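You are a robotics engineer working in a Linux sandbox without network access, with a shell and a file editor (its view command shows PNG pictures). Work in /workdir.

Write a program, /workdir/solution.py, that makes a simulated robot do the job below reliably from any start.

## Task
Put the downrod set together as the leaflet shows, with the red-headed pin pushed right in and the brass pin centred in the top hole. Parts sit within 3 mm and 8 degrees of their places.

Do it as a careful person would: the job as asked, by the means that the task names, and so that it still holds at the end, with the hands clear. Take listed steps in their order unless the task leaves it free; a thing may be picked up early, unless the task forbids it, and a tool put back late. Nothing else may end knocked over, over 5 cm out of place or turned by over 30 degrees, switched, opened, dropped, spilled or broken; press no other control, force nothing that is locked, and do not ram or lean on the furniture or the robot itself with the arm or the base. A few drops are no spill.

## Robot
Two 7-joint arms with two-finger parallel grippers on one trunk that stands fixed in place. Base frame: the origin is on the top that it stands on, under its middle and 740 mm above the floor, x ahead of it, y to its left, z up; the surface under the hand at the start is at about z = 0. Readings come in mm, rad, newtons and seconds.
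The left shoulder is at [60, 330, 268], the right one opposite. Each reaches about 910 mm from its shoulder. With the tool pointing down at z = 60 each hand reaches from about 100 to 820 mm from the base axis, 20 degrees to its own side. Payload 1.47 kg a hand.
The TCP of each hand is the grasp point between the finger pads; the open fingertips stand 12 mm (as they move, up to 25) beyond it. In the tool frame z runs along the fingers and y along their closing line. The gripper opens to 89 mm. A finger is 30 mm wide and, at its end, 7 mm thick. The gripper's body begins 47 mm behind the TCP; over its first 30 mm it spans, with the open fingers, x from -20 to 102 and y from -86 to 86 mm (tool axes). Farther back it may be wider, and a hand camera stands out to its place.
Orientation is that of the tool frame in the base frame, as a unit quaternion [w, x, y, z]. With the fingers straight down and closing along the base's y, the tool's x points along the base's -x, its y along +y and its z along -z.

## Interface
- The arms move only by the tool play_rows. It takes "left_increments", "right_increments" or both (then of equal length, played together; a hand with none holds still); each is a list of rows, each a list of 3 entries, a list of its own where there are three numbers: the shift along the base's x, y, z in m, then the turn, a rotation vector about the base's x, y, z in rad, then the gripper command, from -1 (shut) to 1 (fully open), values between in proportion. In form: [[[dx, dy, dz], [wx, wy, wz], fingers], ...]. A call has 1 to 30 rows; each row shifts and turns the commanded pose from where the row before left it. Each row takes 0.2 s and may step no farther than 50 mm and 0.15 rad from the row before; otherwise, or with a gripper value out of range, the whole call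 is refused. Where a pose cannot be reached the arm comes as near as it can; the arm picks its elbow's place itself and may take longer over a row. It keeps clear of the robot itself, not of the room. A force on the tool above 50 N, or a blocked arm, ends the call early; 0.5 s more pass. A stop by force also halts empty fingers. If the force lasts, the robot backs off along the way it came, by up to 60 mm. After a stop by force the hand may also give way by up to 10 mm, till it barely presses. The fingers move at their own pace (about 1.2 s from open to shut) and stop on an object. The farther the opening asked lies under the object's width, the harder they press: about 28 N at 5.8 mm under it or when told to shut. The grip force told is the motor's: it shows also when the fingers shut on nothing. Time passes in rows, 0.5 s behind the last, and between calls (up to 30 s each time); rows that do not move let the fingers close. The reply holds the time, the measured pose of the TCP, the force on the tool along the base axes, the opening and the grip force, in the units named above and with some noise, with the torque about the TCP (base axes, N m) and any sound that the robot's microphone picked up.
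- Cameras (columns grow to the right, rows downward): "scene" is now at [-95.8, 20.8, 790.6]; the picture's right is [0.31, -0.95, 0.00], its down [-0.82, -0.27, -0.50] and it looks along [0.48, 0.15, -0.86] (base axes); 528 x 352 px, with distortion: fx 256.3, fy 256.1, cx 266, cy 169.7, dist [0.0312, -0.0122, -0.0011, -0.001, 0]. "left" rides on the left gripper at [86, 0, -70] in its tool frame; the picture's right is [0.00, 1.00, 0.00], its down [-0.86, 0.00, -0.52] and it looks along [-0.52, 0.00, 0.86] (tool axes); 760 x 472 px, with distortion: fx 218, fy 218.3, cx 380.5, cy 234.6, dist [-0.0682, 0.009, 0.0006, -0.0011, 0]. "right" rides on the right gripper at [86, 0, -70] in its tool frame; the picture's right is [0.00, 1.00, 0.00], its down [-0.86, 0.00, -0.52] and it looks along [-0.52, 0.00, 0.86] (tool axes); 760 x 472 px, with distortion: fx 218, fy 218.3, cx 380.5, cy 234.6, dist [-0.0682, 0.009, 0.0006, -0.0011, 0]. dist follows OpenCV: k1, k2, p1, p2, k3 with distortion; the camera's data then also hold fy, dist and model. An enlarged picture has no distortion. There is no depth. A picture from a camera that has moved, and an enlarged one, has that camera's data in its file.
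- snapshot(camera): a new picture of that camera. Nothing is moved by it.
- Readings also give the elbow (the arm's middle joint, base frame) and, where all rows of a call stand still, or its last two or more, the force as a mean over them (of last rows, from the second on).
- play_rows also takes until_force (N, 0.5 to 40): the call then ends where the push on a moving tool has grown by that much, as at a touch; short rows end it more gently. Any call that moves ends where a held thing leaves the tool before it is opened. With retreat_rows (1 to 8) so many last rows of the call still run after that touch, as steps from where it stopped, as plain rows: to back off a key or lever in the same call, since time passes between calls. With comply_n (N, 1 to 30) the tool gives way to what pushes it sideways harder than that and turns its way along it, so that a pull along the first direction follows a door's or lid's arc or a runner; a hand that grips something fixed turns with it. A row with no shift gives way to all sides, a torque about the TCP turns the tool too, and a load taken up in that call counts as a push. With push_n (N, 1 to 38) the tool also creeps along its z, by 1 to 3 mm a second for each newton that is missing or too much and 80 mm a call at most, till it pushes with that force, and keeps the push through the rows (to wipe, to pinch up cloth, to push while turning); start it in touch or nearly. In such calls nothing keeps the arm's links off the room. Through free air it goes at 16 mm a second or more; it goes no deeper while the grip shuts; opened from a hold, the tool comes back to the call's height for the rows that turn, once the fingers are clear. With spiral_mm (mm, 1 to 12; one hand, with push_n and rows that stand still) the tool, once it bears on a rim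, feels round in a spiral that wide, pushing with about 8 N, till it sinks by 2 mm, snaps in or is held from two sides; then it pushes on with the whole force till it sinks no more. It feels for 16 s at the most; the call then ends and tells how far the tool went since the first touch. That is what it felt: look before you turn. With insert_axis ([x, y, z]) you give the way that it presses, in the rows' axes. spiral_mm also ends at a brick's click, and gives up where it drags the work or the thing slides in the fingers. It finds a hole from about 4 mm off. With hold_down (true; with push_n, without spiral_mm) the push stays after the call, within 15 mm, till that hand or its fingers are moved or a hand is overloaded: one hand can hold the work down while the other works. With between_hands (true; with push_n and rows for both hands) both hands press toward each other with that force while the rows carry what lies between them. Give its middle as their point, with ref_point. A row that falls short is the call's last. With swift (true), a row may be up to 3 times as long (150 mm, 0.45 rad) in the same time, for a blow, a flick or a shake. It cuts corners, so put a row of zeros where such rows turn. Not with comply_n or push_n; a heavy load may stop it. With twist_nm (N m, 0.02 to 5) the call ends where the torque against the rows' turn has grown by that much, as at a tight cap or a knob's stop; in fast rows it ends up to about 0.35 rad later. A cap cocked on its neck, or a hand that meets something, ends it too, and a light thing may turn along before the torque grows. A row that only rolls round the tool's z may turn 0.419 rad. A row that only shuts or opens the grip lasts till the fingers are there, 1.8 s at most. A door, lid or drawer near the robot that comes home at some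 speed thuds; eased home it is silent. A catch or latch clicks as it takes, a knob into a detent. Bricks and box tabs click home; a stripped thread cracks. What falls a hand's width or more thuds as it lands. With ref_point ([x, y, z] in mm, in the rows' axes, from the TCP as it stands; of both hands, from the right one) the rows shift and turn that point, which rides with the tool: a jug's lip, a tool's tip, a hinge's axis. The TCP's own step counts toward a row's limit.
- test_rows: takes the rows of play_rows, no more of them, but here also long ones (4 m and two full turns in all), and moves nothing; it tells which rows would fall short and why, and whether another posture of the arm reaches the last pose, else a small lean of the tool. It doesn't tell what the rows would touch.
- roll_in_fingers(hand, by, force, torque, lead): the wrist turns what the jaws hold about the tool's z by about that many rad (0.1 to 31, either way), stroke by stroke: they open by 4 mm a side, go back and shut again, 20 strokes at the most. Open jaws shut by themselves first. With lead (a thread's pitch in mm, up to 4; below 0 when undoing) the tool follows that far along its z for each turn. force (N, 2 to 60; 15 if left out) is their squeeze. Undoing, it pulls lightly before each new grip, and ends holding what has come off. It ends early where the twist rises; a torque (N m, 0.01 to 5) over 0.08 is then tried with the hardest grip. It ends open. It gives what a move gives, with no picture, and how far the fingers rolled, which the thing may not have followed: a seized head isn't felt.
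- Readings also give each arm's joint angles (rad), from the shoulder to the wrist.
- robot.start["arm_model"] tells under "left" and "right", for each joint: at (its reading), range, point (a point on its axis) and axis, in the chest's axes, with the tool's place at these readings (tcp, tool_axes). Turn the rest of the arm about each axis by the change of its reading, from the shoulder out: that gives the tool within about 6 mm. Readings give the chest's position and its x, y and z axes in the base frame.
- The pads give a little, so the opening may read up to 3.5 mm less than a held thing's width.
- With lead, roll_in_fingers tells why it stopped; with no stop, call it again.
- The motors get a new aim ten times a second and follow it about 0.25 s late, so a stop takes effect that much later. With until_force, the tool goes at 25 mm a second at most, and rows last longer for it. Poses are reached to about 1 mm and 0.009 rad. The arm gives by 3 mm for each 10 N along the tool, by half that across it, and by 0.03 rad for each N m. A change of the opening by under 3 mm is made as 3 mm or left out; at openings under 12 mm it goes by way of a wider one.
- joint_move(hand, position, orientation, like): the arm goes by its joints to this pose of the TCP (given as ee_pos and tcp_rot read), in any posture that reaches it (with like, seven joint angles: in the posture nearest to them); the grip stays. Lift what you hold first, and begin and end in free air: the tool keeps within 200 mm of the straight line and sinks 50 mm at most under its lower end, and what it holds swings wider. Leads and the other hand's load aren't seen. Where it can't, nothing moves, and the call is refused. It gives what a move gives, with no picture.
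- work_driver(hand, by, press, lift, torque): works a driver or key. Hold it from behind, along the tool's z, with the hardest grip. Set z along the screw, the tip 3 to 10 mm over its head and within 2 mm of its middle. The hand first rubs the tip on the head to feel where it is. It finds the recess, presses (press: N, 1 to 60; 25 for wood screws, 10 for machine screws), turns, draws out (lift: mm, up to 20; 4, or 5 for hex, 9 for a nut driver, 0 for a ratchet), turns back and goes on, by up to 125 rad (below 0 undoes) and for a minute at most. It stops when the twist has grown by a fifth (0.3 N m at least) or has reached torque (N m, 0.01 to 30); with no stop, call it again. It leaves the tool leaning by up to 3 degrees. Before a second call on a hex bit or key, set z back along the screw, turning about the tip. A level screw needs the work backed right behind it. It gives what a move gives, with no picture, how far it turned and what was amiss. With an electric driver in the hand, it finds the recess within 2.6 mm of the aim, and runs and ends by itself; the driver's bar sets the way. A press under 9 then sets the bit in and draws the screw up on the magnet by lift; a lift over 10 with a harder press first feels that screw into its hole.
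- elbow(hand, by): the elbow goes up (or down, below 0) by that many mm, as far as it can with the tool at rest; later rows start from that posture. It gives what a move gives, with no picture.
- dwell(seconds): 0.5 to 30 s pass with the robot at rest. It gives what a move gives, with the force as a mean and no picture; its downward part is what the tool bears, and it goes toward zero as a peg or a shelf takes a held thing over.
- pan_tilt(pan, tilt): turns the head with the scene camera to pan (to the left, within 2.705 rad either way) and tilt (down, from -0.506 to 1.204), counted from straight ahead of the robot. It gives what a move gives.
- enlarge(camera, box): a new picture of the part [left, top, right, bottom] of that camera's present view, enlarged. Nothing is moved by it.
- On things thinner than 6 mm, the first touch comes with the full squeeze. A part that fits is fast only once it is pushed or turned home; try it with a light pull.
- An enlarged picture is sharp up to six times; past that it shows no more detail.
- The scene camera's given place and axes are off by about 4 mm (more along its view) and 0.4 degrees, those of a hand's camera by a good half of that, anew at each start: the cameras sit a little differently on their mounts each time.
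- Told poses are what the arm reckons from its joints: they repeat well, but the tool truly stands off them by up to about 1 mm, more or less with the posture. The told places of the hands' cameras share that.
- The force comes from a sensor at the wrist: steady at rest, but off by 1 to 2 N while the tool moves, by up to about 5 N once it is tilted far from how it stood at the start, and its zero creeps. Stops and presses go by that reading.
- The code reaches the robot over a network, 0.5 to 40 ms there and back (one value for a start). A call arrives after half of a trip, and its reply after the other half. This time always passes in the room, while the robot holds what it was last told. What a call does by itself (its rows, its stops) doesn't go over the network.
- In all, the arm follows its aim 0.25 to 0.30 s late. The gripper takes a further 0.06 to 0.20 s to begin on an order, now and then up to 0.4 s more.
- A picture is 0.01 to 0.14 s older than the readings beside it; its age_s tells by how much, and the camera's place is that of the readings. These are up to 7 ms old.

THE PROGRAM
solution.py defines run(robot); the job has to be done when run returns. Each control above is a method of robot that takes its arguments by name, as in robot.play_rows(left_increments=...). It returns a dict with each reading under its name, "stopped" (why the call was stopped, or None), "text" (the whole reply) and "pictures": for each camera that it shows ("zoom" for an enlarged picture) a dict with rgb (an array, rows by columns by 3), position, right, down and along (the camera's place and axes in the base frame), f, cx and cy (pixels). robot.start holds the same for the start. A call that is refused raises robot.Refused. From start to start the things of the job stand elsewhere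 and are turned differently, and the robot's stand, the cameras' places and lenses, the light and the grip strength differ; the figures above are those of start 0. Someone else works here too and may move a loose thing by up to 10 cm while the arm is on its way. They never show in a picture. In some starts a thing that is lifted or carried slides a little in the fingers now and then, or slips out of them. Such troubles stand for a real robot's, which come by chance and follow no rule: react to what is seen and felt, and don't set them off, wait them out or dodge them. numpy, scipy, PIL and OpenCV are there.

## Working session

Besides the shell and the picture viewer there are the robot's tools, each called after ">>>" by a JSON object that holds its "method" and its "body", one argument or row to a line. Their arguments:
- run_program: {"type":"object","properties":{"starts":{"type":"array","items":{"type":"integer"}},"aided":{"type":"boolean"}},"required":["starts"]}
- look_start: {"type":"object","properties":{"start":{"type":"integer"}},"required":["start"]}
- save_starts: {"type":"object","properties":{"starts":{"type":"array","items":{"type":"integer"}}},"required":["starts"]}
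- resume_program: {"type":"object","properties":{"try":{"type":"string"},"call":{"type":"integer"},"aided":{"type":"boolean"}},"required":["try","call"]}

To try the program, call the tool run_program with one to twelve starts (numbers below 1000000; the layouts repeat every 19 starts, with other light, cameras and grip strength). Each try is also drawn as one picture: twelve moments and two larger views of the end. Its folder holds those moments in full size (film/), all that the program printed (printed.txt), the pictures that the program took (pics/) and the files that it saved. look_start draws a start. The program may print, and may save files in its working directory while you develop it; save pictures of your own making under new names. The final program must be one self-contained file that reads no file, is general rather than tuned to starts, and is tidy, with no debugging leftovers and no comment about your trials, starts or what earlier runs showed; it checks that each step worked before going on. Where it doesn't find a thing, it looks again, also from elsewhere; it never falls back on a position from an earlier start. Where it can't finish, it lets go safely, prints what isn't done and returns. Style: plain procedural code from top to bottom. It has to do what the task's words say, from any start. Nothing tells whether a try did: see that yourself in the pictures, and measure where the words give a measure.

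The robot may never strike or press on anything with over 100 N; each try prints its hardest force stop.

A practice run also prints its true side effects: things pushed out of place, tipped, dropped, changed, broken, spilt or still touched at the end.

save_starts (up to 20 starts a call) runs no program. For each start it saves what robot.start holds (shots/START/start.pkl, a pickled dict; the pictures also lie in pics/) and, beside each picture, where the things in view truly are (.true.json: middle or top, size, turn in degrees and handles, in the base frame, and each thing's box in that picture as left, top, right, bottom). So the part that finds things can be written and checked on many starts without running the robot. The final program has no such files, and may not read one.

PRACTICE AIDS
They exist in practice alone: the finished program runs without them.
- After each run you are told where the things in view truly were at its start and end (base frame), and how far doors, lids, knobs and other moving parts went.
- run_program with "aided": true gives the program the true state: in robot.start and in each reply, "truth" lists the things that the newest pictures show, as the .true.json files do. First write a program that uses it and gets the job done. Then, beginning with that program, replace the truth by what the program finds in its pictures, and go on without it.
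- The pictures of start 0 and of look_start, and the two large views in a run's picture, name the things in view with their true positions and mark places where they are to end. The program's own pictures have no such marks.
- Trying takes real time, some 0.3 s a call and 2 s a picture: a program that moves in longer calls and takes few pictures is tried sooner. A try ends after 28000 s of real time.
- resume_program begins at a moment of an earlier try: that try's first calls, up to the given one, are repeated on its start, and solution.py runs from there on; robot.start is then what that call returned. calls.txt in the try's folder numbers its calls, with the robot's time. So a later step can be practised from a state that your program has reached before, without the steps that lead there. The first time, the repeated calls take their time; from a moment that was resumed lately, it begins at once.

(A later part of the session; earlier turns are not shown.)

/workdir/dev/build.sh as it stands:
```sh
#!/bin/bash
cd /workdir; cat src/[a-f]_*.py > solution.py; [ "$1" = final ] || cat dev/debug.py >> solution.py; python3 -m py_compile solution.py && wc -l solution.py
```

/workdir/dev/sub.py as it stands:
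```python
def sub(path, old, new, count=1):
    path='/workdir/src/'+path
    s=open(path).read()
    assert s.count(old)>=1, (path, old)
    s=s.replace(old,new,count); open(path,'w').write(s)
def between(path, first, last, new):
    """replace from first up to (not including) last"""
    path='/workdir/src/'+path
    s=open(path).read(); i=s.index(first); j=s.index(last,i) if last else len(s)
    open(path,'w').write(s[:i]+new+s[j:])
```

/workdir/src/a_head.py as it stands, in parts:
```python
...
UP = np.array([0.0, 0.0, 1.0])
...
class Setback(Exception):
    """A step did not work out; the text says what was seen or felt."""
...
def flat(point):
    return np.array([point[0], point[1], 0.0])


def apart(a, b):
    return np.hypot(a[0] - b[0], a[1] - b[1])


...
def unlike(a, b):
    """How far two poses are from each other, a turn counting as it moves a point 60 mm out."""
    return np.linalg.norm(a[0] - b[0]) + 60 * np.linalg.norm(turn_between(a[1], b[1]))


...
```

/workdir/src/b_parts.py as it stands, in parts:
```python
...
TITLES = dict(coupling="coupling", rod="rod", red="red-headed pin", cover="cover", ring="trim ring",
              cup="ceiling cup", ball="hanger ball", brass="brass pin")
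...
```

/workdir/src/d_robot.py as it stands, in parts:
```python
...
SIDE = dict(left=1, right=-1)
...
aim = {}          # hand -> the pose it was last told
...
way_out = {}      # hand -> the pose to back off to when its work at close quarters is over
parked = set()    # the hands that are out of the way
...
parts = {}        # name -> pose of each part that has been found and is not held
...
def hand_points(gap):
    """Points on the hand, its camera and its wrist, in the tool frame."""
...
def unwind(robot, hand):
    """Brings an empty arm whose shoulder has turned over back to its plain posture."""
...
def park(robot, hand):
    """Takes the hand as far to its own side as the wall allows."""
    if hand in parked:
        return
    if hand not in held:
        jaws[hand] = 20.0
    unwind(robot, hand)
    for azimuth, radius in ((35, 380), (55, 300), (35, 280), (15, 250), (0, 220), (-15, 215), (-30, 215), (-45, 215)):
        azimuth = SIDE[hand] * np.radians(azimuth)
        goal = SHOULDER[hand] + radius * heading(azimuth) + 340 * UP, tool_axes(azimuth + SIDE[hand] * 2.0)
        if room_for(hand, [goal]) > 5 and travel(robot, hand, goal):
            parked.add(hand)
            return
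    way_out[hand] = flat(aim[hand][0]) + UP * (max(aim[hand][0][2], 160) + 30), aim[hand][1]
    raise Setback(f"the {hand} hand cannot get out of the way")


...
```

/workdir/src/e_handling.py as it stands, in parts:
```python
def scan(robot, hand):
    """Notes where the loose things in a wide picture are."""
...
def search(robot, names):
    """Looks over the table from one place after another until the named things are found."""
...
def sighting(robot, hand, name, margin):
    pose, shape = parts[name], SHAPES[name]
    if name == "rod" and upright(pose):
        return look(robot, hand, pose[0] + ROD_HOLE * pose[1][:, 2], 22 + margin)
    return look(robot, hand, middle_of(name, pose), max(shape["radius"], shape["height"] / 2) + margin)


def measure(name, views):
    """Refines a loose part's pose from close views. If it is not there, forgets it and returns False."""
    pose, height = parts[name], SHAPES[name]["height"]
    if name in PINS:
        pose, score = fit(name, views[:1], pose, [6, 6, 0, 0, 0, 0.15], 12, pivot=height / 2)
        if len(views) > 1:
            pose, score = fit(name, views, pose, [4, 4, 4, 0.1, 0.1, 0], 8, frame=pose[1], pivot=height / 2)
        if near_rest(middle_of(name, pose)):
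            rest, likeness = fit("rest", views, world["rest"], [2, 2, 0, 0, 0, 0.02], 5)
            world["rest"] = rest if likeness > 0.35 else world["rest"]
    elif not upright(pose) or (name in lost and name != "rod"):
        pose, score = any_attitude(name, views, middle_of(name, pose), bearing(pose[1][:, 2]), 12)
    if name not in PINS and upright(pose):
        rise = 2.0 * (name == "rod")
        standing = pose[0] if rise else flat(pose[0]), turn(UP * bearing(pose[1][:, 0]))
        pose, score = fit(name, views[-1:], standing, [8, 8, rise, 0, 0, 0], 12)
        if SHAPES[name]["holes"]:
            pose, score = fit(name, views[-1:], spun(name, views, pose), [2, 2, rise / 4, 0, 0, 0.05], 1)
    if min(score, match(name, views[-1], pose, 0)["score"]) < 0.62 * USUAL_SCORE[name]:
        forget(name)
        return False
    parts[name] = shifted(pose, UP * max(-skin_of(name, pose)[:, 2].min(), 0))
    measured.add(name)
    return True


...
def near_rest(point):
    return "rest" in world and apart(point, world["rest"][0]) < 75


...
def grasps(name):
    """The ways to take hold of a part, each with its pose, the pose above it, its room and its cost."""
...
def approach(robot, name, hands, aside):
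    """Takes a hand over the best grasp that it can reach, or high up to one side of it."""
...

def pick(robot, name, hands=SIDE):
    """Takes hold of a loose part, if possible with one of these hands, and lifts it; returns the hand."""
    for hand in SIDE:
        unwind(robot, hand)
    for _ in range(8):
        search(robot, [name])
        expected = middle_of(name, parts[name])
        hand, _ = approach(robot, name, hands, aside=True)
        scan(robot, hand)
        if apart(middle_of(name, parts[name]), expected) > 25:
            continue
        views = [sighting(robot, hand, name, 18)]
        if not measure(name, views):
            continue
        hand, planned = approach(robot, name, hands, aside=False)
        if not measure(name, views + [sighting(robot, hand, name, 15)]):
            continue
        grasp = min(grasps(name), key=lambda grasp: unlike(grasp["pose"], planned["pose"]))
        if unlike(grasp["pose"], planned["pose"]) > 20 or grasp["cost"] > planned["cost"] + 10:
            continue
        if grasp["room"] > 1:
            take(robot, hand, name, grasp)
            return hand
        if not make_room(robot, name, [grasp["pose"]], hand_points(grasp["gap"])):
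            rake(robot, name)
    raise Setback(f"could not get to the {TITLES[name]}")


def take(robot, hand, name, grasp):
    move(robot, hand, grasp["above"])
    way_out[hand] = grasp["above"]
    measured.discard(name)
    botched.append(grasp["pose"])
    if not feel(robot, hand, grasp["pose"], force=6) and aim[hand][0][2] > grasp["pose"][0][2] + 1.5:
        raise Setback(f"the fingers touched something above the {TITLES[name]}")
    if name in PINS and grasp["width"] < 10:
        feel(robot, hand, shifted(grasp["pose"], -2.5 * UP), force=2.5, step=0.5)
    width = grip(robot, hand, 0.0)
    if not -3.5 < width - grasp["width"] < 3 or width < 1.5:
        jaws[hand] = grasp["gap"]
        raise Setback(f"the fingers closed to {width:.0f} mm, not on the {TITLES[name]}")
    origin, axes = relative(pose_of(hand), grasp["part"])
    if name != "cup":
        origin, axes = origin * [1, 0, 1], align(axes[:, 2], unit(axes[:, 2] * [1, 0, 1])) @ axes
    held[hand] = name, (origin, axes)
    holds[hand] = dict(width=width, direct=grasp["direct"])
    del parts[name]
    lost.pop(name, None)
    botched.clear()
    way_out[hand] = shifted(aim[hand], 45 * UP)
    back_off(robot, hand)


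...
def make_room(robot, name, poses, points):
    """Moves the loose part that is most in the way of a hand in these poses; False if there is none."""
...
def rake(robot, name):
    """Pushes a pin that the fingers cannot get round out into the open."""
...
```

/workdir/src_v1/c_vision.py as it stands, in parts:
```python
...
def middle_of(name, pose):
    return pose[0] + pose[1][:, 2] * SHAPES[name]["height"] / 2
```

```bash
cd /workdir && PYTHONPATH=dev python3 - <<'E'
from sub import *
sub('d_robot.py','''            parked.add(hand)
            return
    way_out[hand] = flat(aim[hand][0]) + UP * (max(aim[hand][0][2], 160) + 30), aim[hand][1]
    raise Setback(f"the {hand} hand cannot get out of the way")
''','''            break
    parked.add(hand)
''')
between('e_handling.py','def pick(robot, name, hands=SIDE):','def take(robot, hand, name, grasp):','''def close_in(robot, name, hands):
    """Looks at a part from aside and from over its best grasp, until that grasp stays the best.

    Returns the hand and the grasp, or None if the part is not where it was thought to be."""
    expected = middle_of(name, parts[name])
    hand, _ = approach(robot, name, hands, aside=True)
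    scan(robot, hand)
    views = [sighting(robot, hand, name, 18)]
    if apart(middle_of(name, parts[name]), expected) > 25 or not measure(name, views):
        return None
    for patience in (10, 20, 40, np.inf):
        hand, planned = approach(robot, name, hands, aside=False)
        views.append(sighting(robot, hand, name, 15))
        if not measure(name, views):
            return None
        grasp = min(grasps(name), key=lambda grasp: unlike(grasp["pose"], planned["pose"]))
        if unlike(grasp["pose"], planned["pose"]) < 20 and grasp["cost"] < planned["cost"] + patience:
            return hand, grasp
    return None


def pick(robot, name, hands=SIDE):
    """Takes hold of a loose part, if possible with one of these hands, and lifts it; returns the hand."""
    for hand in SIDE:
        unwind(robot, hand)
    for _ in range(7):
        search(robot, [name])
        hand, grasp = close_in(robot, name, hands) or (None, None)
        if hand and grasp["room"] > 1:
            take(robot, hand, name, grasp)
            return hand
        if hand and not make_room(robot, name, [grasp["pose"]], hand_points(grasp["gap"])):
            rake(robot, name)
    raise Setback(f"could not get to the {TITLES[name]}")


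''')
sub('e_handling.py','''        if near_rest(middle_of(name, pose)):
            rest, likeness''','''        elif near_rest(middle_of(name, pose)):
            rest, likeness''')
E
cat src/c_vision.py | sed -n 1,175p
```

```text
# ---------------------------------------------------------------- outlines in pictures

def project(view, points):
    q = (points - view["eye"]) @ view["axes"]
    depth = np.maximum(q[..., 2], 1.0)
    x, y = q[..., 0] / depth, q[..., 1] / depth
    r2 = np.minimum(x * x + y * y, 4.0)
    scale = view["f"] * (1 + view["dist"][0] * r2 + view["dist"][1] * r2 * r2)
    return np.stack([x * scale + view["cx"], y * scale + view["cy"]], -1)


def on_plane(view, pixels, z):
    """Where the rays through these pixels of an enlarged picture meet the level z."""
    ray = np.insert((pixels - [view["cx"], view["cy"]]) / view["f"], 2, 1.0, -1) @ view["axes"].T
    return view["eye"] + ray * (z - view["eye"][2]) / np.minimum(ray[..., 2:], -1e-3)


def in_picture(view, pixels, border=4):
    size = np.array(view["rgb"].shape[1::-1])
    return ((pixels >= border) & (pixels < size - border)).all(-1)


def sample(image, pixels):
    where = np.ascontiguousarray(pixels.reshape(-1, pixels.shape[-2], 2), np.float32)
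    return cv2.remap(image, where, None, cv2.INTER_LINEAR).reshape(pixels.shape[:-1] + image.shape[2:])


def gradients(rgb, blur):
    image = cv2.GaussianBlur(np.sqrt(rgb.astype(np.float32) + 12), (0, 0), blur)
    gx, gy = cv2.Sobel(image, -1, 1, 0) * blur / 8, cv2.Sobel(image, -1, 0, 1) * blur / 8
    return np.dstack([(gx * gx).mean(2), (gx * gy).mean(2), (gy * gy).mean(2)])


def edge_across(gradient, nx, ny):
    across = gradient[..., 0] * nx * nx + 2 * gradient[..., 1] * nx * ny + gradient[..., 2] * ny * ny
    return np.sqrt(np.maximum(3 * across - 2 * (gradient[..., 0] + gradient[..., 2]), 0))


def edges(view, blur, pixels, normals):
    """How strong an edge with the given normal is at each pixel."""
    if blur not in view:
        view[blur] = gradients(view["rgb"], blur)
    return edge_across(sample(view[blur], pixels), normals[..., 0], normals[..., 1])


def soft(strength):
    return strength / (strength + 0.15)


def behind(shape, points, eye, depth):
    """Which points (in the solid's own frame) the solid hides from the eye."""
    ray = points[:, None] + unit(eye - points)[:, None] * np.arange(0.6, depth, 0.6)[:, None]
    return (gap_to(shape, ray) < -0.5).any(1)


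def screened(view, points, name):
    """Which points of the named thing are hidden by the fingers, their load or the parts already fitted."""
    hidden = np.zeros(len(points), bool)
    for screen, (origin, axes) in view["screens"].items():
        if screen != name:
            hidden |= behind(SHAPES[screen], (points - origin) @ axes, (view["eye"] - origin) @ axes, 150)
    tcp, axes = view["tool"]
    ray = (points - tcp) @ axes + ((view["eye"] - points) @ axes) * np.linspace(0, 0.95, 120)[:, None, None]
    back = fingertip(view["gap"]) + 1 - ray[..., 2]
    out = np.abs(ray[..., 1]) - view["gap"] / 2
    return hidden | ((np.abs(ray[..., 0]) < 17) & (back > 0) & (out > -0.6) & (out < 9 + 0.4 * back)).any(0)


def hole_rims(shape, eye):
    """Points and tangents of the drillings that face the eye."""
    points = np.vstack(shape["holes"])
    tangents = np.vstack([unit(np.roll(rim, -1, 0) - np.roll(rim, 1, 0)) for rim in shape["holes"]])
    facing = (unit(points[:, :2]) * unit(eye[:2] - points[:, :2])).sum(1) > 0.4
    facing |= np.hypot(points[:, 0], points[:, 1]) > 20
    return points[facing], tangents[facing]


def outline(shape, eye):
    """Points and tangents of the rims and silhouettes seen from the eye, in the solid's own frame."""
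    if "wires" in shape:
        return shape["wires"]
    corners = shape["profile"]
    sides = np.roll(corners, -1, 0) - corners
    normals = unit(sides[:, ::-1] * [1, -1])
    distance, azimuth = np.hypot(eye[0], eye[1]), bearing(eye)
    found = [hole_rims(shape, eye)] if shape["holes"] else []
    for (r, z), side, before, normal in zip(corners, sides, np.roll(normals, 1, 0), normals):
        if r > 0:
            t = np.linspace(0, 2 * np.pi, int(np.clip(4.2 * r, 24, 90)), endpoint=False)
            a, b = [n[0] * (distance * np.cos(t) - r) + n[1] * (eye[2] - z) > 0 for n in (before, normal)]
            t = azimuth + t[a | b if before @ normal < 0.8 else a != b]
            found.append((r * heading(t) + z * UP, heading(t + np.pi / 2)))
        graze = normal[0] * r - normal[1] * (eye[2] - z)
        if normal[0] > 0 and abs(graze) < normal[0] * distance:
            count = int(np.ceil(np.linalg.norm(side) / 1.5))
            line = [r, z] + side * (np.arange(count)[:, None] + 0.5) / count
            for t in azimuth + np.array([1, -1]) * np.arccos(graze / (normal[0] * distance)):
                plane = np.array([heading(t), UP])
                found.append((line @ plane, np.tile(unit(side) @ plane, (count, 1))))
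    points, tangents = [np.vstack(part) for part in zip(*found)]
    seen = ~behind(shape, points, eye, np.hypot(2 * shape["radius"], shape["height"]))
    return points[seen], tangents[seen]


def traced(name, view, pose, points, tangents):
    """The outline points that show in the picture, with their pixels and normals there."""
    placed = pose[0] + points @ pose[1].T
    pixels = project(view, placed)
    normals = unit(project(view, placed + 0.2 * tangents @ pose[1].T) - pixels)[:, ::-1] * [1, -1]
    shown = in_picture(view, pixels) & ~screened(view, placed, name)
    return points[shown], pixels[shown], normals[shown]


def match(name, view, pose, reach):
    """Slides the outline by up to reach mm (or a pair: across, down) to its best place; pairs its points with edges."""
    points, pixels, normals = traced(name, view, pose, *outline(SHAPES[name], (view["eye"] - pose[0]) @ pose[1]))
    if len(points) < 12:
        return dict(points=points, normals=normals, target=pixels, weight=np.zeros(len(points)), score=0.0)
    span = np.maximum([2, 2], reach * view["f"] / np.linalg.norm(view["eye"] - pose[0] - pose[1] @ points.mean(0)))
    for blur in (4.0, 2.0, 1.0):
        if blur == 1 or span.max() >= 5 * blur:
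            shifts = block(*zip(-span, span), gap=blur if blur > 1 else 0.7)
            scores = soft(edges(view, blur, pixels + shifts[:, None], normals)).mean(1)
            pixels, span = pixels + shifts[scores.argmax()], np.minimum(span, 2.5 * blur)
    steps = np.arange(-3, 3.01, 0.5)
    strength = edges(view, 1.0, pixels + steps[:, None, None] * normals, normals)
    peak = (strength[1:-1] >= strength[:-2]) & (strength[1:-1] > strength[2:])
    best = (peak * soft(strength[1:-1]) * np.exp(-steps[1:-1, None] ** 2 / 8)).argmax(0)
    low, top, high = [strength[best + k, np.arange(len(best))] for k in range(3)]
    offset = steps[best + 1] + 0.25 * np.clip((high - low) / np.maximum(2 * top - low - high, 1e-6), -1, 1)
    return dict(points=points, normals=normals, target=pixels + offset[:, None] * normals,
                weight=soft(top) * peak[best, np.arange(len(best))], score=scores.max())


def misfit(pairs, view, pose):
    error = project(view, pose[0] + pairs["points"] @ pose[1].T) - pairs["target"]
    return (error * pairs["normals"]).sum(1) * pairs["weight"]


def fit(name, views, pose, spread, reach, frame=LEVEL, pivot=0.0):
    """The pose that best explains the pictures, and its score from 0 to 1.

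    spread tells how far the pose may be off along and about the axes of frame; it turns about
    the point of its own z given by pivot."""
    spread = np.array(spread, float)
    x = np.zeros(np.count_nonzero(spread))

    def placed(x):
        change = np.zeros(6)
        change[spread > 0] = x * spread[spread > 0]
        axes = turn(frame @ change[3:]) @ pose[1]
        return pose[0] + frame @ change[:3] + (pose[1] - axes)[:, 2] * pivot, axes

    def errors(x):
        trial = placed(x)
        return np.hstack([0.5 * misfit(pairs, view, trial) for pairs, view in zip(found, views)] + [x])

    for slide in (reach, reach / 2, np.minimum(reach / 4, 0.5), 0):
        found = [match(name, view, placed(x), slide) for view in views]
        x = least_squares(errors, x, loss="soft_l1", f_scale=0.5, max_nfev=10).x
    return placed(x), np.mean([pairs["score"] for pairs in found])


def hole_evidence(name, view, pose):
    """Positive if the picture shows drillings where the part in this pose would have them."""
    eye = (view["eye"] - pose[0]) @ pose[1]
    points, tangents = hole_rims(SHAPES[name], eye)
    seen = ~behind(SHAPES[name], points, eye, 60)
    _, pixels, normals = traced(name, view, pose, points[seen], tangents[seen])
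    return (soft(edges(view, 1.0, pixels, normals)) - 0.3).sum() if len(pixels) else 0.0


def spun(name, views, pose):
    """The pose turned about its z so that its drillings lie on those seen in the last view.
```

```bash
cd /workdir && dev/build.sh && cat dev/t_place.py | head -50 && time python3 dev/t_place.py 2>&1 | tail -24
```

```text
2066 solution.py
import sys,time; sys.path[:0]=['/workdir','/workdir/dev']
import numpy as np, solution as S
from layouts import truth
for n in range(19):
    T=truth(n)
    S.parts.clear(); S.world.clear()
    for h in S.SIDE: S.cameras[h]=dict(known=False)
    for k,t in T.items():
        c=np.array(t['centre'],float); a=np.radians(t['yaw'])
        if k=='leaflet':
            a+=np.pi/2; S.world['leaflet']=(S.flat(c)-70*S.heading(a),S.turn(S.UP*a))
        elif k in S.PINS: ax=S.axes_along(S.heading(a)); S.parts[k]=(c-ax[:,2]*S.SHAPES[k]['height']/2,ax)
        elif k in S.SHAPES: S.parts[k]=(S.flat(c),S.LEVEL)
    if 'rod' in S.parts:
        S.world['holder']=S.parts['rod'][0]; ax=S.world['leaflet'][1]
        S.world['rest']=(S.world['holder']+ax@[-80,-380,0],ax)
    near=S.parts.pop('coupling')[0]; t0=time.time()
    R=sorted((0.6*c+S.awkwardness(s,a),c,S.awkwardness(s,a),tuple(s[:2]),round(np.degrees(a))) for s,c in S.free_spots('coupling',near) for a in np.arange(12)*np.pi/12)
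    print(n,f'{(time.time()-t0)/2:.1f}s',[(round(r[1]),round(r[2]),[int(x) for x in r[3]],r[4]) for r in R[:3]])
0 2.7s [(-119, 11, [230, -150], 105), (-119, 13, [230, -150], 120), (-119, 15, [230, -150], 90)]
1 2.7s [(-121, 11, [240, -170], 105), (-121, 12, [240, -170], 120), (-121, 15, [240, -170], 90)]
2 2.6s [(-123, 12, [260, -190], 105), (-123, 12, [260, -190], 120), (-123, 12, [260, -190], 135)]
3 2.7s [(-124, 11, [220, -70], 105), (-124, 13, [220, -70], 75), (-121, 11, [230, -150], 105)]
4 2.9s [(-102, 24, [220, 130], 60), (-87, 17, [260, 110], 165), (-102, 26, [220, 130], 0)]
5 2.9s [(-81, 13, [400, 70], 150), (-79, 12, [310, 70], 135), (-78, 11, [250, 130], 75)]
6 2.8s [(-109, 14, [230, -120], 120), (-104, 13, [390, -130], 30), (-104, 14, [390, -130], 45)]
7 2.8s [(-127, 13, [190, 80], 90), (-121, 11, [210, 40], 105), (-132, 18, [190, 120], 90)]
8 2.4s [(-121, 10, [300, -90], 120), (-120, 10, [260, -120], 120), (-120, 10, [260, -120], 105)]
9 2.7s [(-83, 18, [410, -110], 60), (-100, 29, [140, -110], 15), (-83, 19, [410, -110], 105)]
10 2.7s [(-133, 10, [240, 110], 75), (-133, 10, [280, 120], 60), (-133, 12, [240, 110], 90)]
11 2.9s [(-89, 20, [270, -190], 90), (-89, 21, [270, -190], 75), (-72, 14, [290, -150], 105)]
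12 2.7s [(-90, 14, [390, -10], 90), (-90, 16, [390, -10], 15), (-90, 16, [390, -10], 105)]
13 2.8s [(-116, 13, [380, -60], 45), (-116, 13, [380, -60], 60), (-116, 13, [380, -60], 75)]
14 2.7s [(-129, 10, [280, -80], 120), (-129, 10, [320, -80], 120), (-128, 10, [310, -120], 120)]
15 2.8s [(-119, 10, [310, -150], 120), (-119, 11, [310, -150], 105), (-119, 12, [310, -150], 90)]
16 2.8s [(-129, 11, [360, 130], 60), (-129, 12, [360, 130], 45), (-129, 13, [360, 130], 15)]
17 2.8s [(-105, 12, [370, -30], 135), (-105, 12, [370, -30], 60), (-105, 12, [370, -30], 75)]
18 2.8s [(-112, 12, [380, 20], 45), (-112, 12, [390, 110], 45), (-112, 12, [380, 20], 120)]
real	1m44.870s
user	1m43.506s
sys	0m0.180s
```

>>> {"method": "run_program", "body": {
  "starts": [32,28,22,27,26,29,31,33,34,35,36,38]
}}

```text
start 32: the program ran to its end; ended at 471 s after 336 calls; force stops 0; side effects: none; picture: runs/026_start32/film.png
truly, at the start (base frame, mm): motor coupling middle [353.0, -120.0, 18.0], turned -72.0 degrees; short downrod middle [370.0, 155.0, 73.0], turned -60.0 degrees; red-headed pin middle [188.0, -163.0, 5.0], turned 27.0 degrees; coupling cover middle [283.0, 61.0, 23.0], turned -179.0 degrees; trim ring middle [138.0, 82.0, 6.0], turned 71.0 degrees; ceiling cup middle [222.0, -397.0, 23.0], turned -82.0 degrees; hanger ball middle [233.0, -89.0, 15.0], turned 157.0 degrees; brass pin middle [429.0, -201.0, 3.0], turned 5.0 degrees; downrod leaflet middle [598.0, -75.0, 133.0], turned -84.0 degrees
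truly, at the end (base frame, mm): motor coupling middle [371.0, -73.0, 18.0], turned -91.0 degrees; short downrod middle [371.0, -73.0, 78.0], turned -90.0 degrees; coupling cover middle [371.0, -73.0, 29.0], turned 162.0 degrees; trim ring middle [371.0, -73.0, 58.0], turned 86.0 degrees; ceiling cup middle [372.0, -74.0, 86.0], turned -113.0 degrees; hanger ball middle [371.0, -73.0, 81.0], turned 127.0 degrees; brass pin middle [371.0, -73.0, 133.0], turned 90.0 degrees
The downrod set is together.

start 28: the program ran to its end; ended at 542 s after 370 calls; force stops 0; side effects: none; picture: runs/026_start28/film.png
truly, at the start (base frame, mm): motor coupling middle [112.0, -138.0, 18.0], turned 145.0 degrees; short downrod middle [370.0, 255.0, 73.0], turned -60.0 degrees; red-headed pin middle [262.0, -124.0, 16.0], turned -90.0 degrees; coupling cover middle [494.0, 356.0, 23.0], turned 30.0 degrees; trim ring middle [218.0, 241.0, 6.0], turned 129.0 degrees; ceiling cup middle [184.0, 63.0, 23.0], turned 36.0 degrees; hanger ball middle [447.0, 3.0, 15.0], turned -70.0 degrees; brass pin middle [305.0, 57.0, 3.0], turned -42.0 degrees; downrod leaflet middle [617.0, 3.0, 133.0], turned -90.0 degrees
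truly, at the end (base frame, mm): short downrod middle [413.0, 111.0, 78.0], turned -15.0 degrees; red-headed pin middle [408.0, 112.0, 22.0], turned 166.0 degrees; coupling cover middle [413.0, 111.0, 29.0], turned 0.0 degrees; trim ring middle [413.0, 111.0, 58.0], turned 131.0 degrees; ceiling cup middle [414.0, 111.0, 86.0], turned 61.0 degrees; hanger ball middle [413.0, 110.0, 81.0], turned -55.0 degrees; brass pin middle [414.0, 111.0, 133.0], turned -14.0 degrees
ceiling cup: the fingers closed to 0 mm, not on the ceiling cup
The downrod set is together.

start 22: the program ran to its end; ended at 539 s after 367 calls; force stops 0; side effects: none; picture: runs/026_start22/film.png
truly, at the start (base frame, mm): motor coupling middle [227.0, 196.0, 18.0], turned 53.0 degrees; short downrod middle [370.0, 455.0, 73.0], turned -60.0 degrees; red-headed pin middle [106.0, 114.0, 5.0], turned -87.0 degrees; coupling cover middle [291.0, 329.0, 23.0], turned -115.0 degrees; trim ring middle [503.0, 412.0, 6.0], turned 3.0 degrees; ceiling cup middle [409.0, -92.0, 23.0], turned -4.0 degrees; hanger ball middle [418.0, 214.0, 15.0], turned -95.0 degrees; brass pin middle [440.0, 23.0, 3.0], turned 57.0 degrees; downrod leaflet middle [622.0, 146.0, 133.0], turned -91.0 degrees
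truly, at the end (base frame, mm): motor coupling middle [211.0, -70.0, 18.0], turned 90.0 degrees; short downrod middle [211.0, -70.0, 78.0], turned -93.0 degrees; red-headed pin middle [211.0, -75.0, 22.0], turned -91.0 degrees; coupling cover middle [212.0, -70.0, 29.0], turned 157.0 degrees; trim ring middle [211.0, -70.0, 58.0], turned -172.0 degrees; ceiling cup middle [211.0, -69.0, 86.0], turned -47.0 degrees; hanger ball middle [211.0, -70.0, 81.0], turned -167.0 degrees; brass pin middle [211.0, -71.0, 133.0], turned 88.0 degrees
The downrod set is together.

start 27: the program ran to its end; ended at 578 s after 379 calls; force stops 0; side effects: none; picture: runs/026_start27/film.png
truly, at the start (base frame, mm): motor coupling middle [310.0, 264.0, 18.0], turned -53.0 degrees; short downrod middle [320.0, 505.0, 73.0], turned -60.0 degrees; red-headed pin middle [207.0, -13.0, 5.0], turned 39.0 degrees; coupling cover middle [125.0, 441.0, 23.0], turned 2.0 degrees; trim ring middle [149.0, 225.0, 6.0], turned -144.0 degrees; ceiling cup middle [366.0, 85.0, 23.0], turned -73.0 degrees; hanger ball middle [426.0, 275.0, 15.0], turned 72.0 degrees; downrod leaflet middle [592.0, 300.0, 133.0], turned -93.0 degrees
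truly, at the end (base frame, mm): motor coupling middle [229.0, -142.0, 18.0], turned -76.0 degrees; short downrod middle [229.0, -141.0, 78.0], turned 105.0 degrees; red-headed pin middle [228.0, -136.0, 22.0], turned 104.0 degrees; coupling cover middle [229.0, -142.0, 29.0], turned 136.0 degrees; trim ring middle [229.0, -141.0, 58.0], turned 100.0 degrees; ceiling cup middle [230.0, -141.0, 86.0], turned 123.0 degrees; hanger ball middle [229.0, -141.0, 81.0], turned 73.0 degrees; brass pin middle [229.0, -142.0, 133.0], turned 104.0 degrees; downrod leaflet middle [592.0, 300.0, 133.0], turned -93.0 degrees
The downrod set is together.

start 26: the program ran to its end; ended at 493 s after 347 calls; force stops 0; side effects: none; picture: runs/026_start26/film.png
truly, at the start (base frame, mm): motor coupling middle [212.0, 96.0, 18.0], turned -106.0 degrees; short downrod middle [370.0, 255.0, 73.0], turned -60.0 degrees; red-headed pin middle [260.0, -115.0, 8.0], turned 177.0 degrees; coupling cover middle [351.0, 104.0, 23.0], turned -83.0 degrees; trim ring middle [161.0, 262.0, 6.0], turned 128.0 degrees; ceiling cup middle [377.0, -161.0, 23.0], turned -60.0 degrees; hanger ball middle [174.0, -109.0, 15.0], turned 143.0 degrees; brass pin middle [389.0, 13.0, 3.0], turned -37.0 degrees; downrod leaflet middle [596.0, -3.0, 133.0], turned -94.0 degrees
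truly, at the end (base frame, mm): motor coupling middle [189.0, 78.0, 18.0], turned -90.0 degrees; short downrod middle [189.0, 77.0, 78.0], turned -90.0 degrees; red-headed pin middle [189.0, 83.0, 22.0], turned 91.0 degrees; coupling cover middle [189.0, 78.0, 29.0], turned -161.0 degrees; trim ring middle [189.0, 77.0, 58.0], turned 106.0 degrees; ceiling cup middle [190.0, 77.0, 86.0], turned 179.0 degrees; hanger ball middle [189.0, 77.0, 81.0], turned 99.0 degrees; brass pin middle [189.0, 77.0, 133.0], turned -91.0 degrees
The downrod set is together.

start 29: the program ran to its end; ended at 644 s after 421 calls; force stops 0; side effects: none; picture: runs/026_start29/film.png
truly, at the start (base frame, mm): motor coupling middle [272.0, 62.0, 18.0], turned -144.0 degrees; short downrod middle [370.0, 255.0, 73.0], turned -60.0 degrees; red-headed pin middle [355.0, 8.0, 5.0], turned 95.0 degrees; coupling cover middle [401.0, -132.0, 23.0], turned 48.0 degrees; trim ring middle [118.0, 198.0, 6.0], turned 38.0 degrees; ceiling cup middle [213.0, -337.0, 23.0], turned -82.0 degrees; hanger ball middle [384.0, -278.0, 15.0], turned 34.0 degrees; brass pin middle [261.0, -54.0, 3.0], turned -43.0 degrees; downrod leaflet middle [581.0, -36.0, 133.0], turned -86.0 degrees
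truly, at the end (base frame, mm): motor coupling middle [258.0, 108.0, 18.0], turned -119.0 degrees; short downrod middle [258.0, 108.0, 78.0], turned -119.0 degrees; red-headed pin middle [261.0, 113.0, 22.0], turned 61.0 degrees; coupling cover middle [258.0, 108.0, 29.0], turned 71.0 degrees; trim ring middle [258.0, 108.0, 58.0], turned 21.0 degrees; ceiling cup middle [258.0, 107.0, 86.0], turned 102.0 degrees; hanger ball middle [258.0, 108.0, 81.0], turned 161.0 degrees; brass pin middle [257.0, 107.0, 133.0], turned -119.0 degrees
red-headed pin: the fingers closed to 0 mm, not on the red-headed pin
hanger ball: the hanger ball slipped out of the fingers
hanger ball: the hanger ball slipped out of the fingers
hanger ball: the hanger ball slipped out of the fingers
The downrod set is together.

start 31: the program ran to its end; ended at 680 s after 468 calls; force stops 0; side effects: none; picture: runs/026_start31/film.png
truly, at the start (base frame, mm): motor coupling middle [412.0, 195.0, 18.0], turned -180.0 degrees; short downrod middle [370.0, 455.0, 73.0], turned -60.0 degrees; red-headed pin middle [80.0, 72.0, 5.0], turned 62.0 degrees; coupling cover middle [169.0, 128.0, 23.0], turned 176.0 degrees; trim ring middle [247.0, 284.0, 6.0], turned 112.0 degrees; ceiling cup middle [288.0, -125.0, 23.0], turned -161.0 degrees; hanger ball middle [347.0, 285.0, 15.0], turned -172.0 degrees; brass pin middle [367.0, 124.0, 3.0], turned -122.0 degrees; downrod leaflet middle [602.0, 229.0, 133.0], turned -94.0 degrees
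truly, at the end (base frame, mm): motor coupling middle [377.0, -16.0, 18.0], turned 89.0 degrees; short downrod middle [377.0, -16.0, 78.0], turned -91.0 degrees; coupling cover middle [377.0, -16.0, 29.0], turned 105.0 degrees; trim ring middle [377.0, -16.0, 58.0], turned 51.0 degrees; ceiling cup middle [377.0, -15.0, 86.0], turned -175.0 degrees; hanger ball middle [377.0, -16.0, 81.0], turned 142.0 degrees; brass pin middle [377.0, -17.0, 133.0], turned -91.0 degrees
coupling: the coupling slipped out of the fingers
coupling: the coupling slipped out of the fingers
trim ring: the trim ring slipped out of the fingers
trim ring: the trim ring slipped out of the fingers
brass pin: the brass pin slipped out of the fingers
The downrod set is together.

start 33: the program ran to its end; ended at 542 s after 368 calls; force stops 0; side effects: none; picture: runs/026_start33/film.png
truly, at the start (base frame, mm): motor coupling middle [362.0, 53.0, 18.0], turned -4.0 degrees; short downrod middle [320.0, 455.0, 73.0], turned -60.0 degrees; red-headed pin middle [212.0, 76.0, 16.0], turned -90.0 degrees; coupling cover middle [207.0, 336.0, 23.0], turned -14.0 degrees; trim ring middle [250.0, 203.0, 6.0], turned -165.0 degrees; ceiling cup middle [118.0, 205.0, 23.0], turned -2.0 degrees; hanger ball middle [105.0, 61.0, 15.0], turned -130.0 degrees; brass pin middle [356.0, 189.0, 3.0], turned 53.0 degrees; downrod leaflet middle [554.0, 242.0, 133.0], turned -82.0 degrees
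truly, at the end (base frame, mm): motor coupling middle [298.0, -69.0, 18.0], turned -61.0 degrees; short downrod middle [298.0, -69.0, 78.0], turned -61.0 degrees; red-headed pin middle [301.0, -73.0, 22.0], turned -61.0 degrees; coupling cover middle [298.0, -69.0, 29.0], turned -76.0 degrees; trim ring middle [298.0, -69.0, 58.0], turned 164.0 degrees; ceiling cup middle [299.0, -70.0, 86.0], turned 117.0 degrees; hanger ball middle [298.0, -69.0, 81.0], turned -85.0 degrees; brass pin middle [298.0, -68.0, 133.0], turned -61.0 degrees; downrod leaflet middle [554.0, 242.0, 133.0], turned -82.0 degrees
The downrod set is together.

start 34: the program ran to its end; ended at 967 s after 584 calls; force stops 0; side effects: none; picture: runs/026_start34/film.png
truly, at the start (base frame, mm): motor coupling middle [367.0, 138.0, 18.0], turned -14.0 degrees; short downrod middle [320.0, 405.0, 73.0], turned -60.0 degrees; red-headed pin middle [203.0, -74.0, 5.0], turned -59.0 degrees; coupling cover middle [190.0, 187.0, 23.0], turned -55.0 degrees; trim ring middle [86.0, 153.0, 6.0], turned -11.0 degrees; ceiling cup middle [93.0, -118.0, 23.0], turned 94.0 degrees; hanger ball middle [383.0, -8.0, 15.0], turned 18.0 degrees; brass pin middle [274.0, 128.0, 3.0], turned -62.0 degrees; downrod leaflet middle [579.0, 168.0, 133.0], turned -92.0 degrees
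truly, at the end (base frame, mm): motor coupling middle [309.0, -140.0, 18.0], turned -60.0 degrees; short downrod middle [309.0, -140.0, 78.0], turned -62.0 degrees; red-headed pin middle [312.0, -144.0, 22.0], turned -61.0 degrees; coupling cover middle [310.0, -140.0, 29.0], turned -75.0 degrees; trim ring middle [309.0, -140.0, 58.0], turned 13.0 degrees; ceiling cup middle [309.0, -140.0, 86.0], turned 108.0 degrees; hanger ball middle [309.0, -140.0, 81.0], turned 17.0 degrees; brass pin middle [310.0, -140.0, 133.0], turned -61.0 degrees
cover: the cover slipped out of the fingers
hanger ball: the hanger ball slipped out of the fingers
hanger ball: the hanger ball slipped out of the fingers
hanger ball: could not get to the hanger ball
The downrod set is together.

start 35: the program ran to its end; ended at 457 s after 316 calls; force stops 0; side effects: none; picture: runs/026_start35/film.png
truly, at the start (base frame, mm): motor coupling middle [382.0, 180.0, 18.0], turned 32.0 degrees; short downrod middle [320.0, 405.0, 73.0], turned -60.0 degrees; red-headed pin middle [208.0, 95.0, 5.0], turned 8.0 degrees; trim ring middle [76.0, 192.0, 6.0], turned 88.0 degrees; ceiling cup middle [332.0, -98.0, 23.0], turned -153.0 degrees; hanger ball middle [142.0, -26.0, 15.0], turned -99.0 degrees; brass pin middle [216.0, 203.0, 3.0], turned 76.0 degrees; downrod leaflet middle [585.0, 65.0, 133.0], turned -94.0 degrees
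truly, at the end (base frame, mm): motor coupling middle [350.0, 128.0, 18.0], turned 75.0 degrees; short downrod middle [350.0, 128.0, 78.0], turned -103.0 degrees; red-headed pin middle [351.0, 133.0, 22.0], turned 76.0 degrees; coupling cover middle [350.0, 128.0, 29.0], turned 65.0 degrees; trim ring middle [350.0, 128.0, 58.0], turned 136.0 degrees; ceiling cup middle [350.0, 127.0, 86.0], turned -75.0 degrees; hanger ball middle [350.0, 128.0, 81.0], turned -53.0 degrees; brass pin middle [350.0, 128.0, 133.0], turned -102.0 degrees
The downrod set is together.

start 36: the program ran to its end; ended at 608 s after 412 calls; force stops 0; side effects: none; picture: runs/026_start36/film.png
truly, at the start (base frame, mm): motor coupling middle [191.0, 104.0, 18.0], turned 108.0 degrees; short downrod middle [370.0, 355.0, 73.0], turned -60.0 degrees; red-headed pin middle [172.0, -18.0, 5.0], turned 27.0 degrees; coupling cover middle [217.0, 219.0, 23.0], turned 30.0 degrees; trim ring middle [345.0, 209.0, 6.0], turned -10.0 degrees; ceiling cup middle [219.0, -118.0, 23.0], turned 66.0 degrees; hanger ball middle [424.0, 114.0, 15.0], turned -2.0 degrees; brass pin middle [333.0, 136.0, 3.0], turned -95.0 degrees; downrod leaflet middle [593.0, 36.0, 133.0], turned -98.0 degrees
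truly, at the end (base frame, mm): motor coupling middle [211.0, 80.0, 18.0], turned 164.0 degrees; short downrod middle [211.0, 80.0, 78.0], turned -13.0 degrees; red-headed pin middle [216.0, 78.0, 22.0], turned -15.0 degrees; coupling cover middle [211.0, 79.0, 29.0], turned 5.0 degrees; trim ring middle [211.0, 79.0, 58.0], turned -43.0 degrees; ceiling cup middle [211.0, 79.0, 86.0], turned 20.0 degrees; hanger ball middle [211.0, 80.0, 81.0], turned 16.0 degrees; brass pin middle [210.0, 80.0, 133.0], turned 167.0 degrees
hanger ball: the hanger ball slipped out of the fingers
hanger ball: stopped in row 16 (left hand): the arm was blocked (forearm on something outside); the commanded pose is now the measured one
hanger ball: stopped in row 6 (left hand): the arm was blocked (forearm on something outside); the commanded pose is now the measured one
hanger ball: stopped in row 6 (left hand): the arm was blocked (forearm on something outside); the commanded pose is now the measured one
hanger ball: stopped in row 6 (left hand): the arm was blocked (forearm on something outside); the commanded pose is now the measured one
hanger ball: stopped in row 6 (left hand): the arm was blocked (forearm on something outside); the commanded pose is now the measured one
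hanger ball: the hanger ball slipped out of the fingers
The downrod set is together.

start 38: the program ran to its end; ended at 540 s after 380 calls; force stops 0; side effects: none; picture: runs/026_start38/film.png
truly, at the start (base frame, mm): motor coupling middle [408.0, 221.0, 18.0], turned -171.0 degrees; short downrod middle [370.0, 405.0, 73.0], turned -60.0 degrees; red-headed pin middle [428.0, 70.0, 5.0], turned -121.0 degrees; coupling cover middle [204.0, 430.0, 23.0], turned 135.0 degrees; trim ring middle [300.0, 315.0, 6.0], turned 62.0 degrees; ceiling cup middle [410.0, -83.0, 23.0], turned -43.0 degrees; hanger ball middle [190.0, 142.0, 15.0], turned -90.0 degrees; brass pin middle [302.0, 54.0, 6.0], turned -131.0 degrees; downrod leaflet middle [613.0, 196.0, 133.0], turned -93.0 degrees
truly, at the end (base frame, mm): motor coupling middle [239.0, -160.0, 18.0], turned 121.0 degrees; short downrod middle [239.0, -159.0, 78.0], turned -60.0 degrees; red-headed pin middle [237.0, -155.0, 22.0], turned 120.0 degrees; coupling cover middle [239.0, -160.0, 29.0], turned -105.0 degrees; trim ring middle [240.0, -160.0, 58.0], turned 2.0 degrees; ceiling cup middle [240.0, -160.0, 86.0], turned -88.0 degrees; hanger ball middle [240.0, -160.0, 81.0], turned -89.0 degrees; brass pin middle [240.0, -160.0, 133.0], turned -60.0 degrees
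The downrod set is together.
```

```bash
cd /workdir && awk '/== STEP ball/{f=1} f' runs/026_start36/log.txt | cut -c1-230 | head -60
```

```text
 356.4 == STEP ball
 359.4 l approach<close_in 7 [382.4  72.4 185.9] yaw -45 lean 0 F [0.1, -0.3, -0.3] w 64.8 q [ 0.6 -0.1  0.1  2.3  0.   1.  -0.1]  
 359.4   scan # 60 {'ball': [424.0, 114.0], 'brass': [334.0, 135.0]} (array([291.71, -24.86]), 0)
 359.4   fit ball measure<close_in # [61] 0.72 at [423.93 114.24   0.  ] d [-0.16 -0.25  0.  ] rot [0. 0. 0.] yaw 0.0
 362.3 l approach<close_in 4 [424.1 114.5  85.8] yaw -45 lean 0 F [0.1, -0.3, -0.3] w 64.8 q [ 0.5  0.1 -0.   2.4  0.   0.7 -0.3]  
 362.3   fit ball measure<close_in # [62] 0.66 at [423.25 114.33   0.  ] d [-0.68  0.09  0.  ] rot [0. 0. 0.] yaw 0.0
 362.3   take ball {'cost': 0.0, 'room': 17.5, 'direct': 1.0}
 363.9 l move<take 1 [424.  114.4  85.9] yaw -45 lean 0 F [0.1, -0.2, -0.4] w 64.8 q [ 0.5  0.1 -0.   2.4  0.   0.7 -0.3]  
 366.6 l feel<take 9 [423.4 114.3  41.5] yaw -45 lean 0 F [0.1, -0.2, -0.3] w 64.8 q [ 0.5  0.2 -0.   2.4  0.   0.5 -0.3]  
 368.6 l grip<take 2 [423.4 114.3  41.4] yaw -45 lean 0 F [0.3, -0.2, 0.0] w 44.5 q [ 0.5  0.2 -0.   2.4  0.   0.5 -0.3]  
 370.0 l move<back_off 3 [423.3 114.4  86.2] yaw -45 lean 0 F [0.1, -0.1, -0.4] w 33.3 q [ 0.5  0.1  0.   2.4  0.   0.7 -0.3] stopped in row 5 (left hand): the held thing left the tool; the commanded pose is now the  
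 370.0 !! SETBACK the hanger ball slipped out of the fingers
 372.4 l recover<run 7 [423.1 114.3 280.4] yaw -45 lean 0 F [0.2, -0.3, -0.3] w 56.3 q [ 0.5 -0.2  0.   2.1  0.   1.2 -0.3]  
 372.4   attitude ball find_fallen<scan # [63] 0.80 mid [381.3   58.77  15.26] axis [-0.01  0.   -1.  ]
 372.4   scan # 63 {'brass': [333.0, 136.0], 'ball': [381.0, 59.0]} (array([291.34, -24.56]), 0)
 372.4 == STEP ball
 378.6 l approach<close_in 11 [329.3  88.7 185.3] yaw -120 lean 0 F [0.3, -0.2, -0.3] w 67.5 q [ 0.7 -0.3  0.   2.5 -0.   1.  -1.4]  
 378.6   attitude ball find_fallen<scan # [64] 0.78 mid [380.78  58.15  15.69] axis [ 0.01  0.   -1.  ]
 378.6   scan # 64 {'brass': [333.0, 135.0], 'ball': [381.0, 58.0]} (array([290.14, -25.37]), 0)
 378.6   attitude ball measure<close_in # [65] 0.71 mid [379.7   57.94  18.06] axis [-0.  0. -1.]
 386.6 l approach<close_in 4 [377.   52.7  87.8] yaw -120 lean 17 F [0.1, 0.0, -0.3] w 67.5 q [ 0.7  0.1  0.1  2.3 -0.4  0.8 -1. ]  
 386.6   attitude ball measure<close_in # [65, 66] 0.74 mid [380.72  58.41  15.51] axis [-0.01 -0.   -1.  ]
 392.9 l approach<close_in 3 [380.8  58.3  85.5] yaw -120 lean 0 F [0.2, -0.3, -0.5] w 67.5 q [ 0.6  0.1  0.1  2.4 -0.   0.7 -1.4]  
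 392.9   attitude ball measure<close_in # [65, 66, 67] 0.73 mid [380.72  58.32  15.48] axis [-0.   -0.01 -1.  ]
 392.9   take ball {'cost': 85.4, 'room': 25.6, 'direct': 0.0}
 399.2 l move<take 1 [380.8  58.1  85.6] yaw -120 lean 0 F [0.3, -0.4, -0.4] w 67.5 q [ 0.6  0.1  0.1  2.4 -0.   0.7 -1.4]  
 402.8 l feel<take 13 [380.8  57.6  24.5] yaw -120 lean 0 F [0.1, -0.2, -0.1] w 67.5 q [ 0.6  0.2  0.1  2.4 -0.1  0.5 -1.3]  
 404.7 l grip<take 2 [380.9  57.6  24.6] yaw -120 lean 0 F [0.1, 0.0, -0.1] w 44.5 q [ 0.6  0.2  0.1  2.4 -0.1  0.5 -1.3]  
 406.3 l move<back_off 3 [380.7  58.2  69.5] yaw -120 lean 0 F [0.2, -0.2, -0.6] w 44.5 q [ 0.6  0.1  0.1  2.4 -0.   0.6 -1.4]  
 406.3   fit ball put_down<fetch # [68] 0.73 at [381.09  58.41  75.68] d [ 0.06 -0.15  0.11] rot [-0.13  0.12 -0.  ] yaw 0.3
 412.6 l put_down<fetch 18 [ 311.5 -131.5  160.3] yaw -69 lean 63 F [-0.2, 1.3, -0.4] w 44.5 q [ 0.1  0.5  1.   2.7  0.  -0.9 -0.5] stopped in row 16 (left hand): the arm was blocked (forearm on something outside); the com 
 412.6 !! SETBACK stopped in row 16 (left hand): the arm was blocked (forearm on something outside); the commanded pose is now the measured one
 414.5 l recover<run 4 [ 311.5 -131.5  280. ] yaw -69 lean 64 F [-0.2, 1.5, -0.6] w 44.5 q [-1.1  0.2  2.1  2.7 -0.1 -0.5 -0.2]  
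 415.9   elbow [-1.7  0.1  2.6  2.6 -0.4 -0.5  0.2] [-0.1 -0.2 -0.1]
 415.9   scan # 69 {} (array([290.14, -25.37]), 0)
 415.9   fit ball put_down<recover # [70] 0.74 at [ 309.87 -126.81  282.09] d [0.05 0.   0.01] rot [-0.03 -0.02 -0.  ] yaw 35.6
 418.2 l put_down<recover 7 [ 292.2 -158.5  170.2] yaw -62 lean 70 F [-0.2, 1.7, -0.8] w 44.5 q [-1.5 -0.5  2.6  2.6  0.  -1.1  0.2] stopped in row 6 (left hand): the arm was blocked (forearm on something outside); the comm 
 420.0 l recover<run 4 [ 290.7 -158.5  278.7] yaw -62 lean 70 F [-0.3, 1.6, -0.6] w 44.5 q [-1.3 -0.   2.5  2.6  0.1 -0.8 -0.1]  
 420.8   scan # 71 {} (array([290.14, -25.37]), 0)
 420.8 == STEP ball
 420.8   fit ball put_down<fetch # [72] 0.74 at [ 288.4  -153.4   280.01] d [ 0.01 -0.    0.  ] rot [ 0.01 -0.    0.  ] yaw 38.8
 423.8 l put_down<fetch 7 [ 285.5 -163.4  192. ] yaw -60 lean 73 F [-0.5, 1.8, -0.7] w 44.5 q [-1.4 -0.4  2.6  2.6  0.1 -1.1  0.2] stopped in row 6 (left hand): the arm was blocked (forearm on something outside); the comm 
 423.8 !! SETBACK stopped in row 6 (left hand): the arm was blocked (forearm on something outside); the commanded pose is now the measured one
 425.4 l recover<run 3 [ 285.4 -163.8  279.8] yaw -60 lean 73 F [-0.3, 1.8, -0.6] w 44.5 q [-1.2 -0.1  2.5  2.6  0.2 -0.8 -0. ]  
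 426.3   scan # 73 {} (array([290.14, -25.37]), 0)
 426.3 == STEP ball
 426.3   fit ball put_down<fetch # [74] 0.72 at [ 282.75 -158.54  280.84] d [-0.04  0.01  0.02] rot [ 0.    0.01 -0.  ] yaw 38.8
 429.2 l put_down<fetch 7 [ 282.7 -162.7  186.3] yaw -60 lean 72 F [-0.2, 2.1, -0.3] w 44.5 q [-1.4 -0.5  2.6  2.6  0.1 -1.1  0.2] stopped in row 6 (left hand): the arm was blocked (forearm on something outside); the comm 
 429.2 !! SETBACK stopped in row 6 (left hand): the arm was blocked (forearm on something outside); the commanded pose is now the measured one
 431.0 l recover<run 4 [ 282.7 -163.   280.5] yaw -60 lean 72 F [-0.2, 1.9, -0.5] w 44.5 q [-1.2 -0.1  2.4  2.6  0.2 -0.8 -0.1]  
 431.9   scan # 75 {} (array([290.14, -25.37]), 0)
 431.9   fit ball put_down<recover # [76] 0.73 at [ 280.34 -158.16  281.68] d [ 0.03 -0.01 -0.  ] rot [-0.   -0.01 -0.  ] yaw 39.3
 434.9 l put_down<recover 7 [ 277.6 -167.2  195.1] yaw -59 lean 74 F [-0.3, 1.9, -0.6] w 44.5 q [-1.3 -0.5  2.5  2.6  0.1 -1.1  0.3] stopped in row 6 (left hand): the arm was blocked (forearm on something outside); the comm 
 436.5 l recover<run 3 [ 277.5 -167.2  280. ] yaw -59 lean 74 F [-0.2, 2.0, -0.6] w 44.5 q [-1.2 -0.1  2.4  2.6  0.2 -0.9  0. ]  
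 437.4   scan # 77 {} (array([290.14, -25.37]), 0)
 437.4 == STEP ball
 437.4   fit ball put_down<fetch # [78] 0.72 at [ 274.92 -161.95  280.79] d [-0.01  0.01 -0.01] rot [ 0.01  0.03 -0.  ] yaw 38.4
 440.4 l put_down<fetch 8 [ 273.3 -164.9  186.1] yaw -60 lean 73 F [-0.3, 1.8, -0.1] w 0.0 q [-1.3 -0.5  2.5  2.6  0.2 -1.1  0.3] stopped in row 6 (left hand): the arm was blocked (forearm on something outside); the comm 
 440.4 !! SETBACK the hanger ball slipped out of the fingers
 442.2 l recover<run 4 [ 272.9 -165.4  279.9] yaw -60 lean 73 F [0.1, 1.9, -0.3] w 56.8 q [-1.1 -0.1  2.4  2.6  0.3 -0.8 -0.1]  
```

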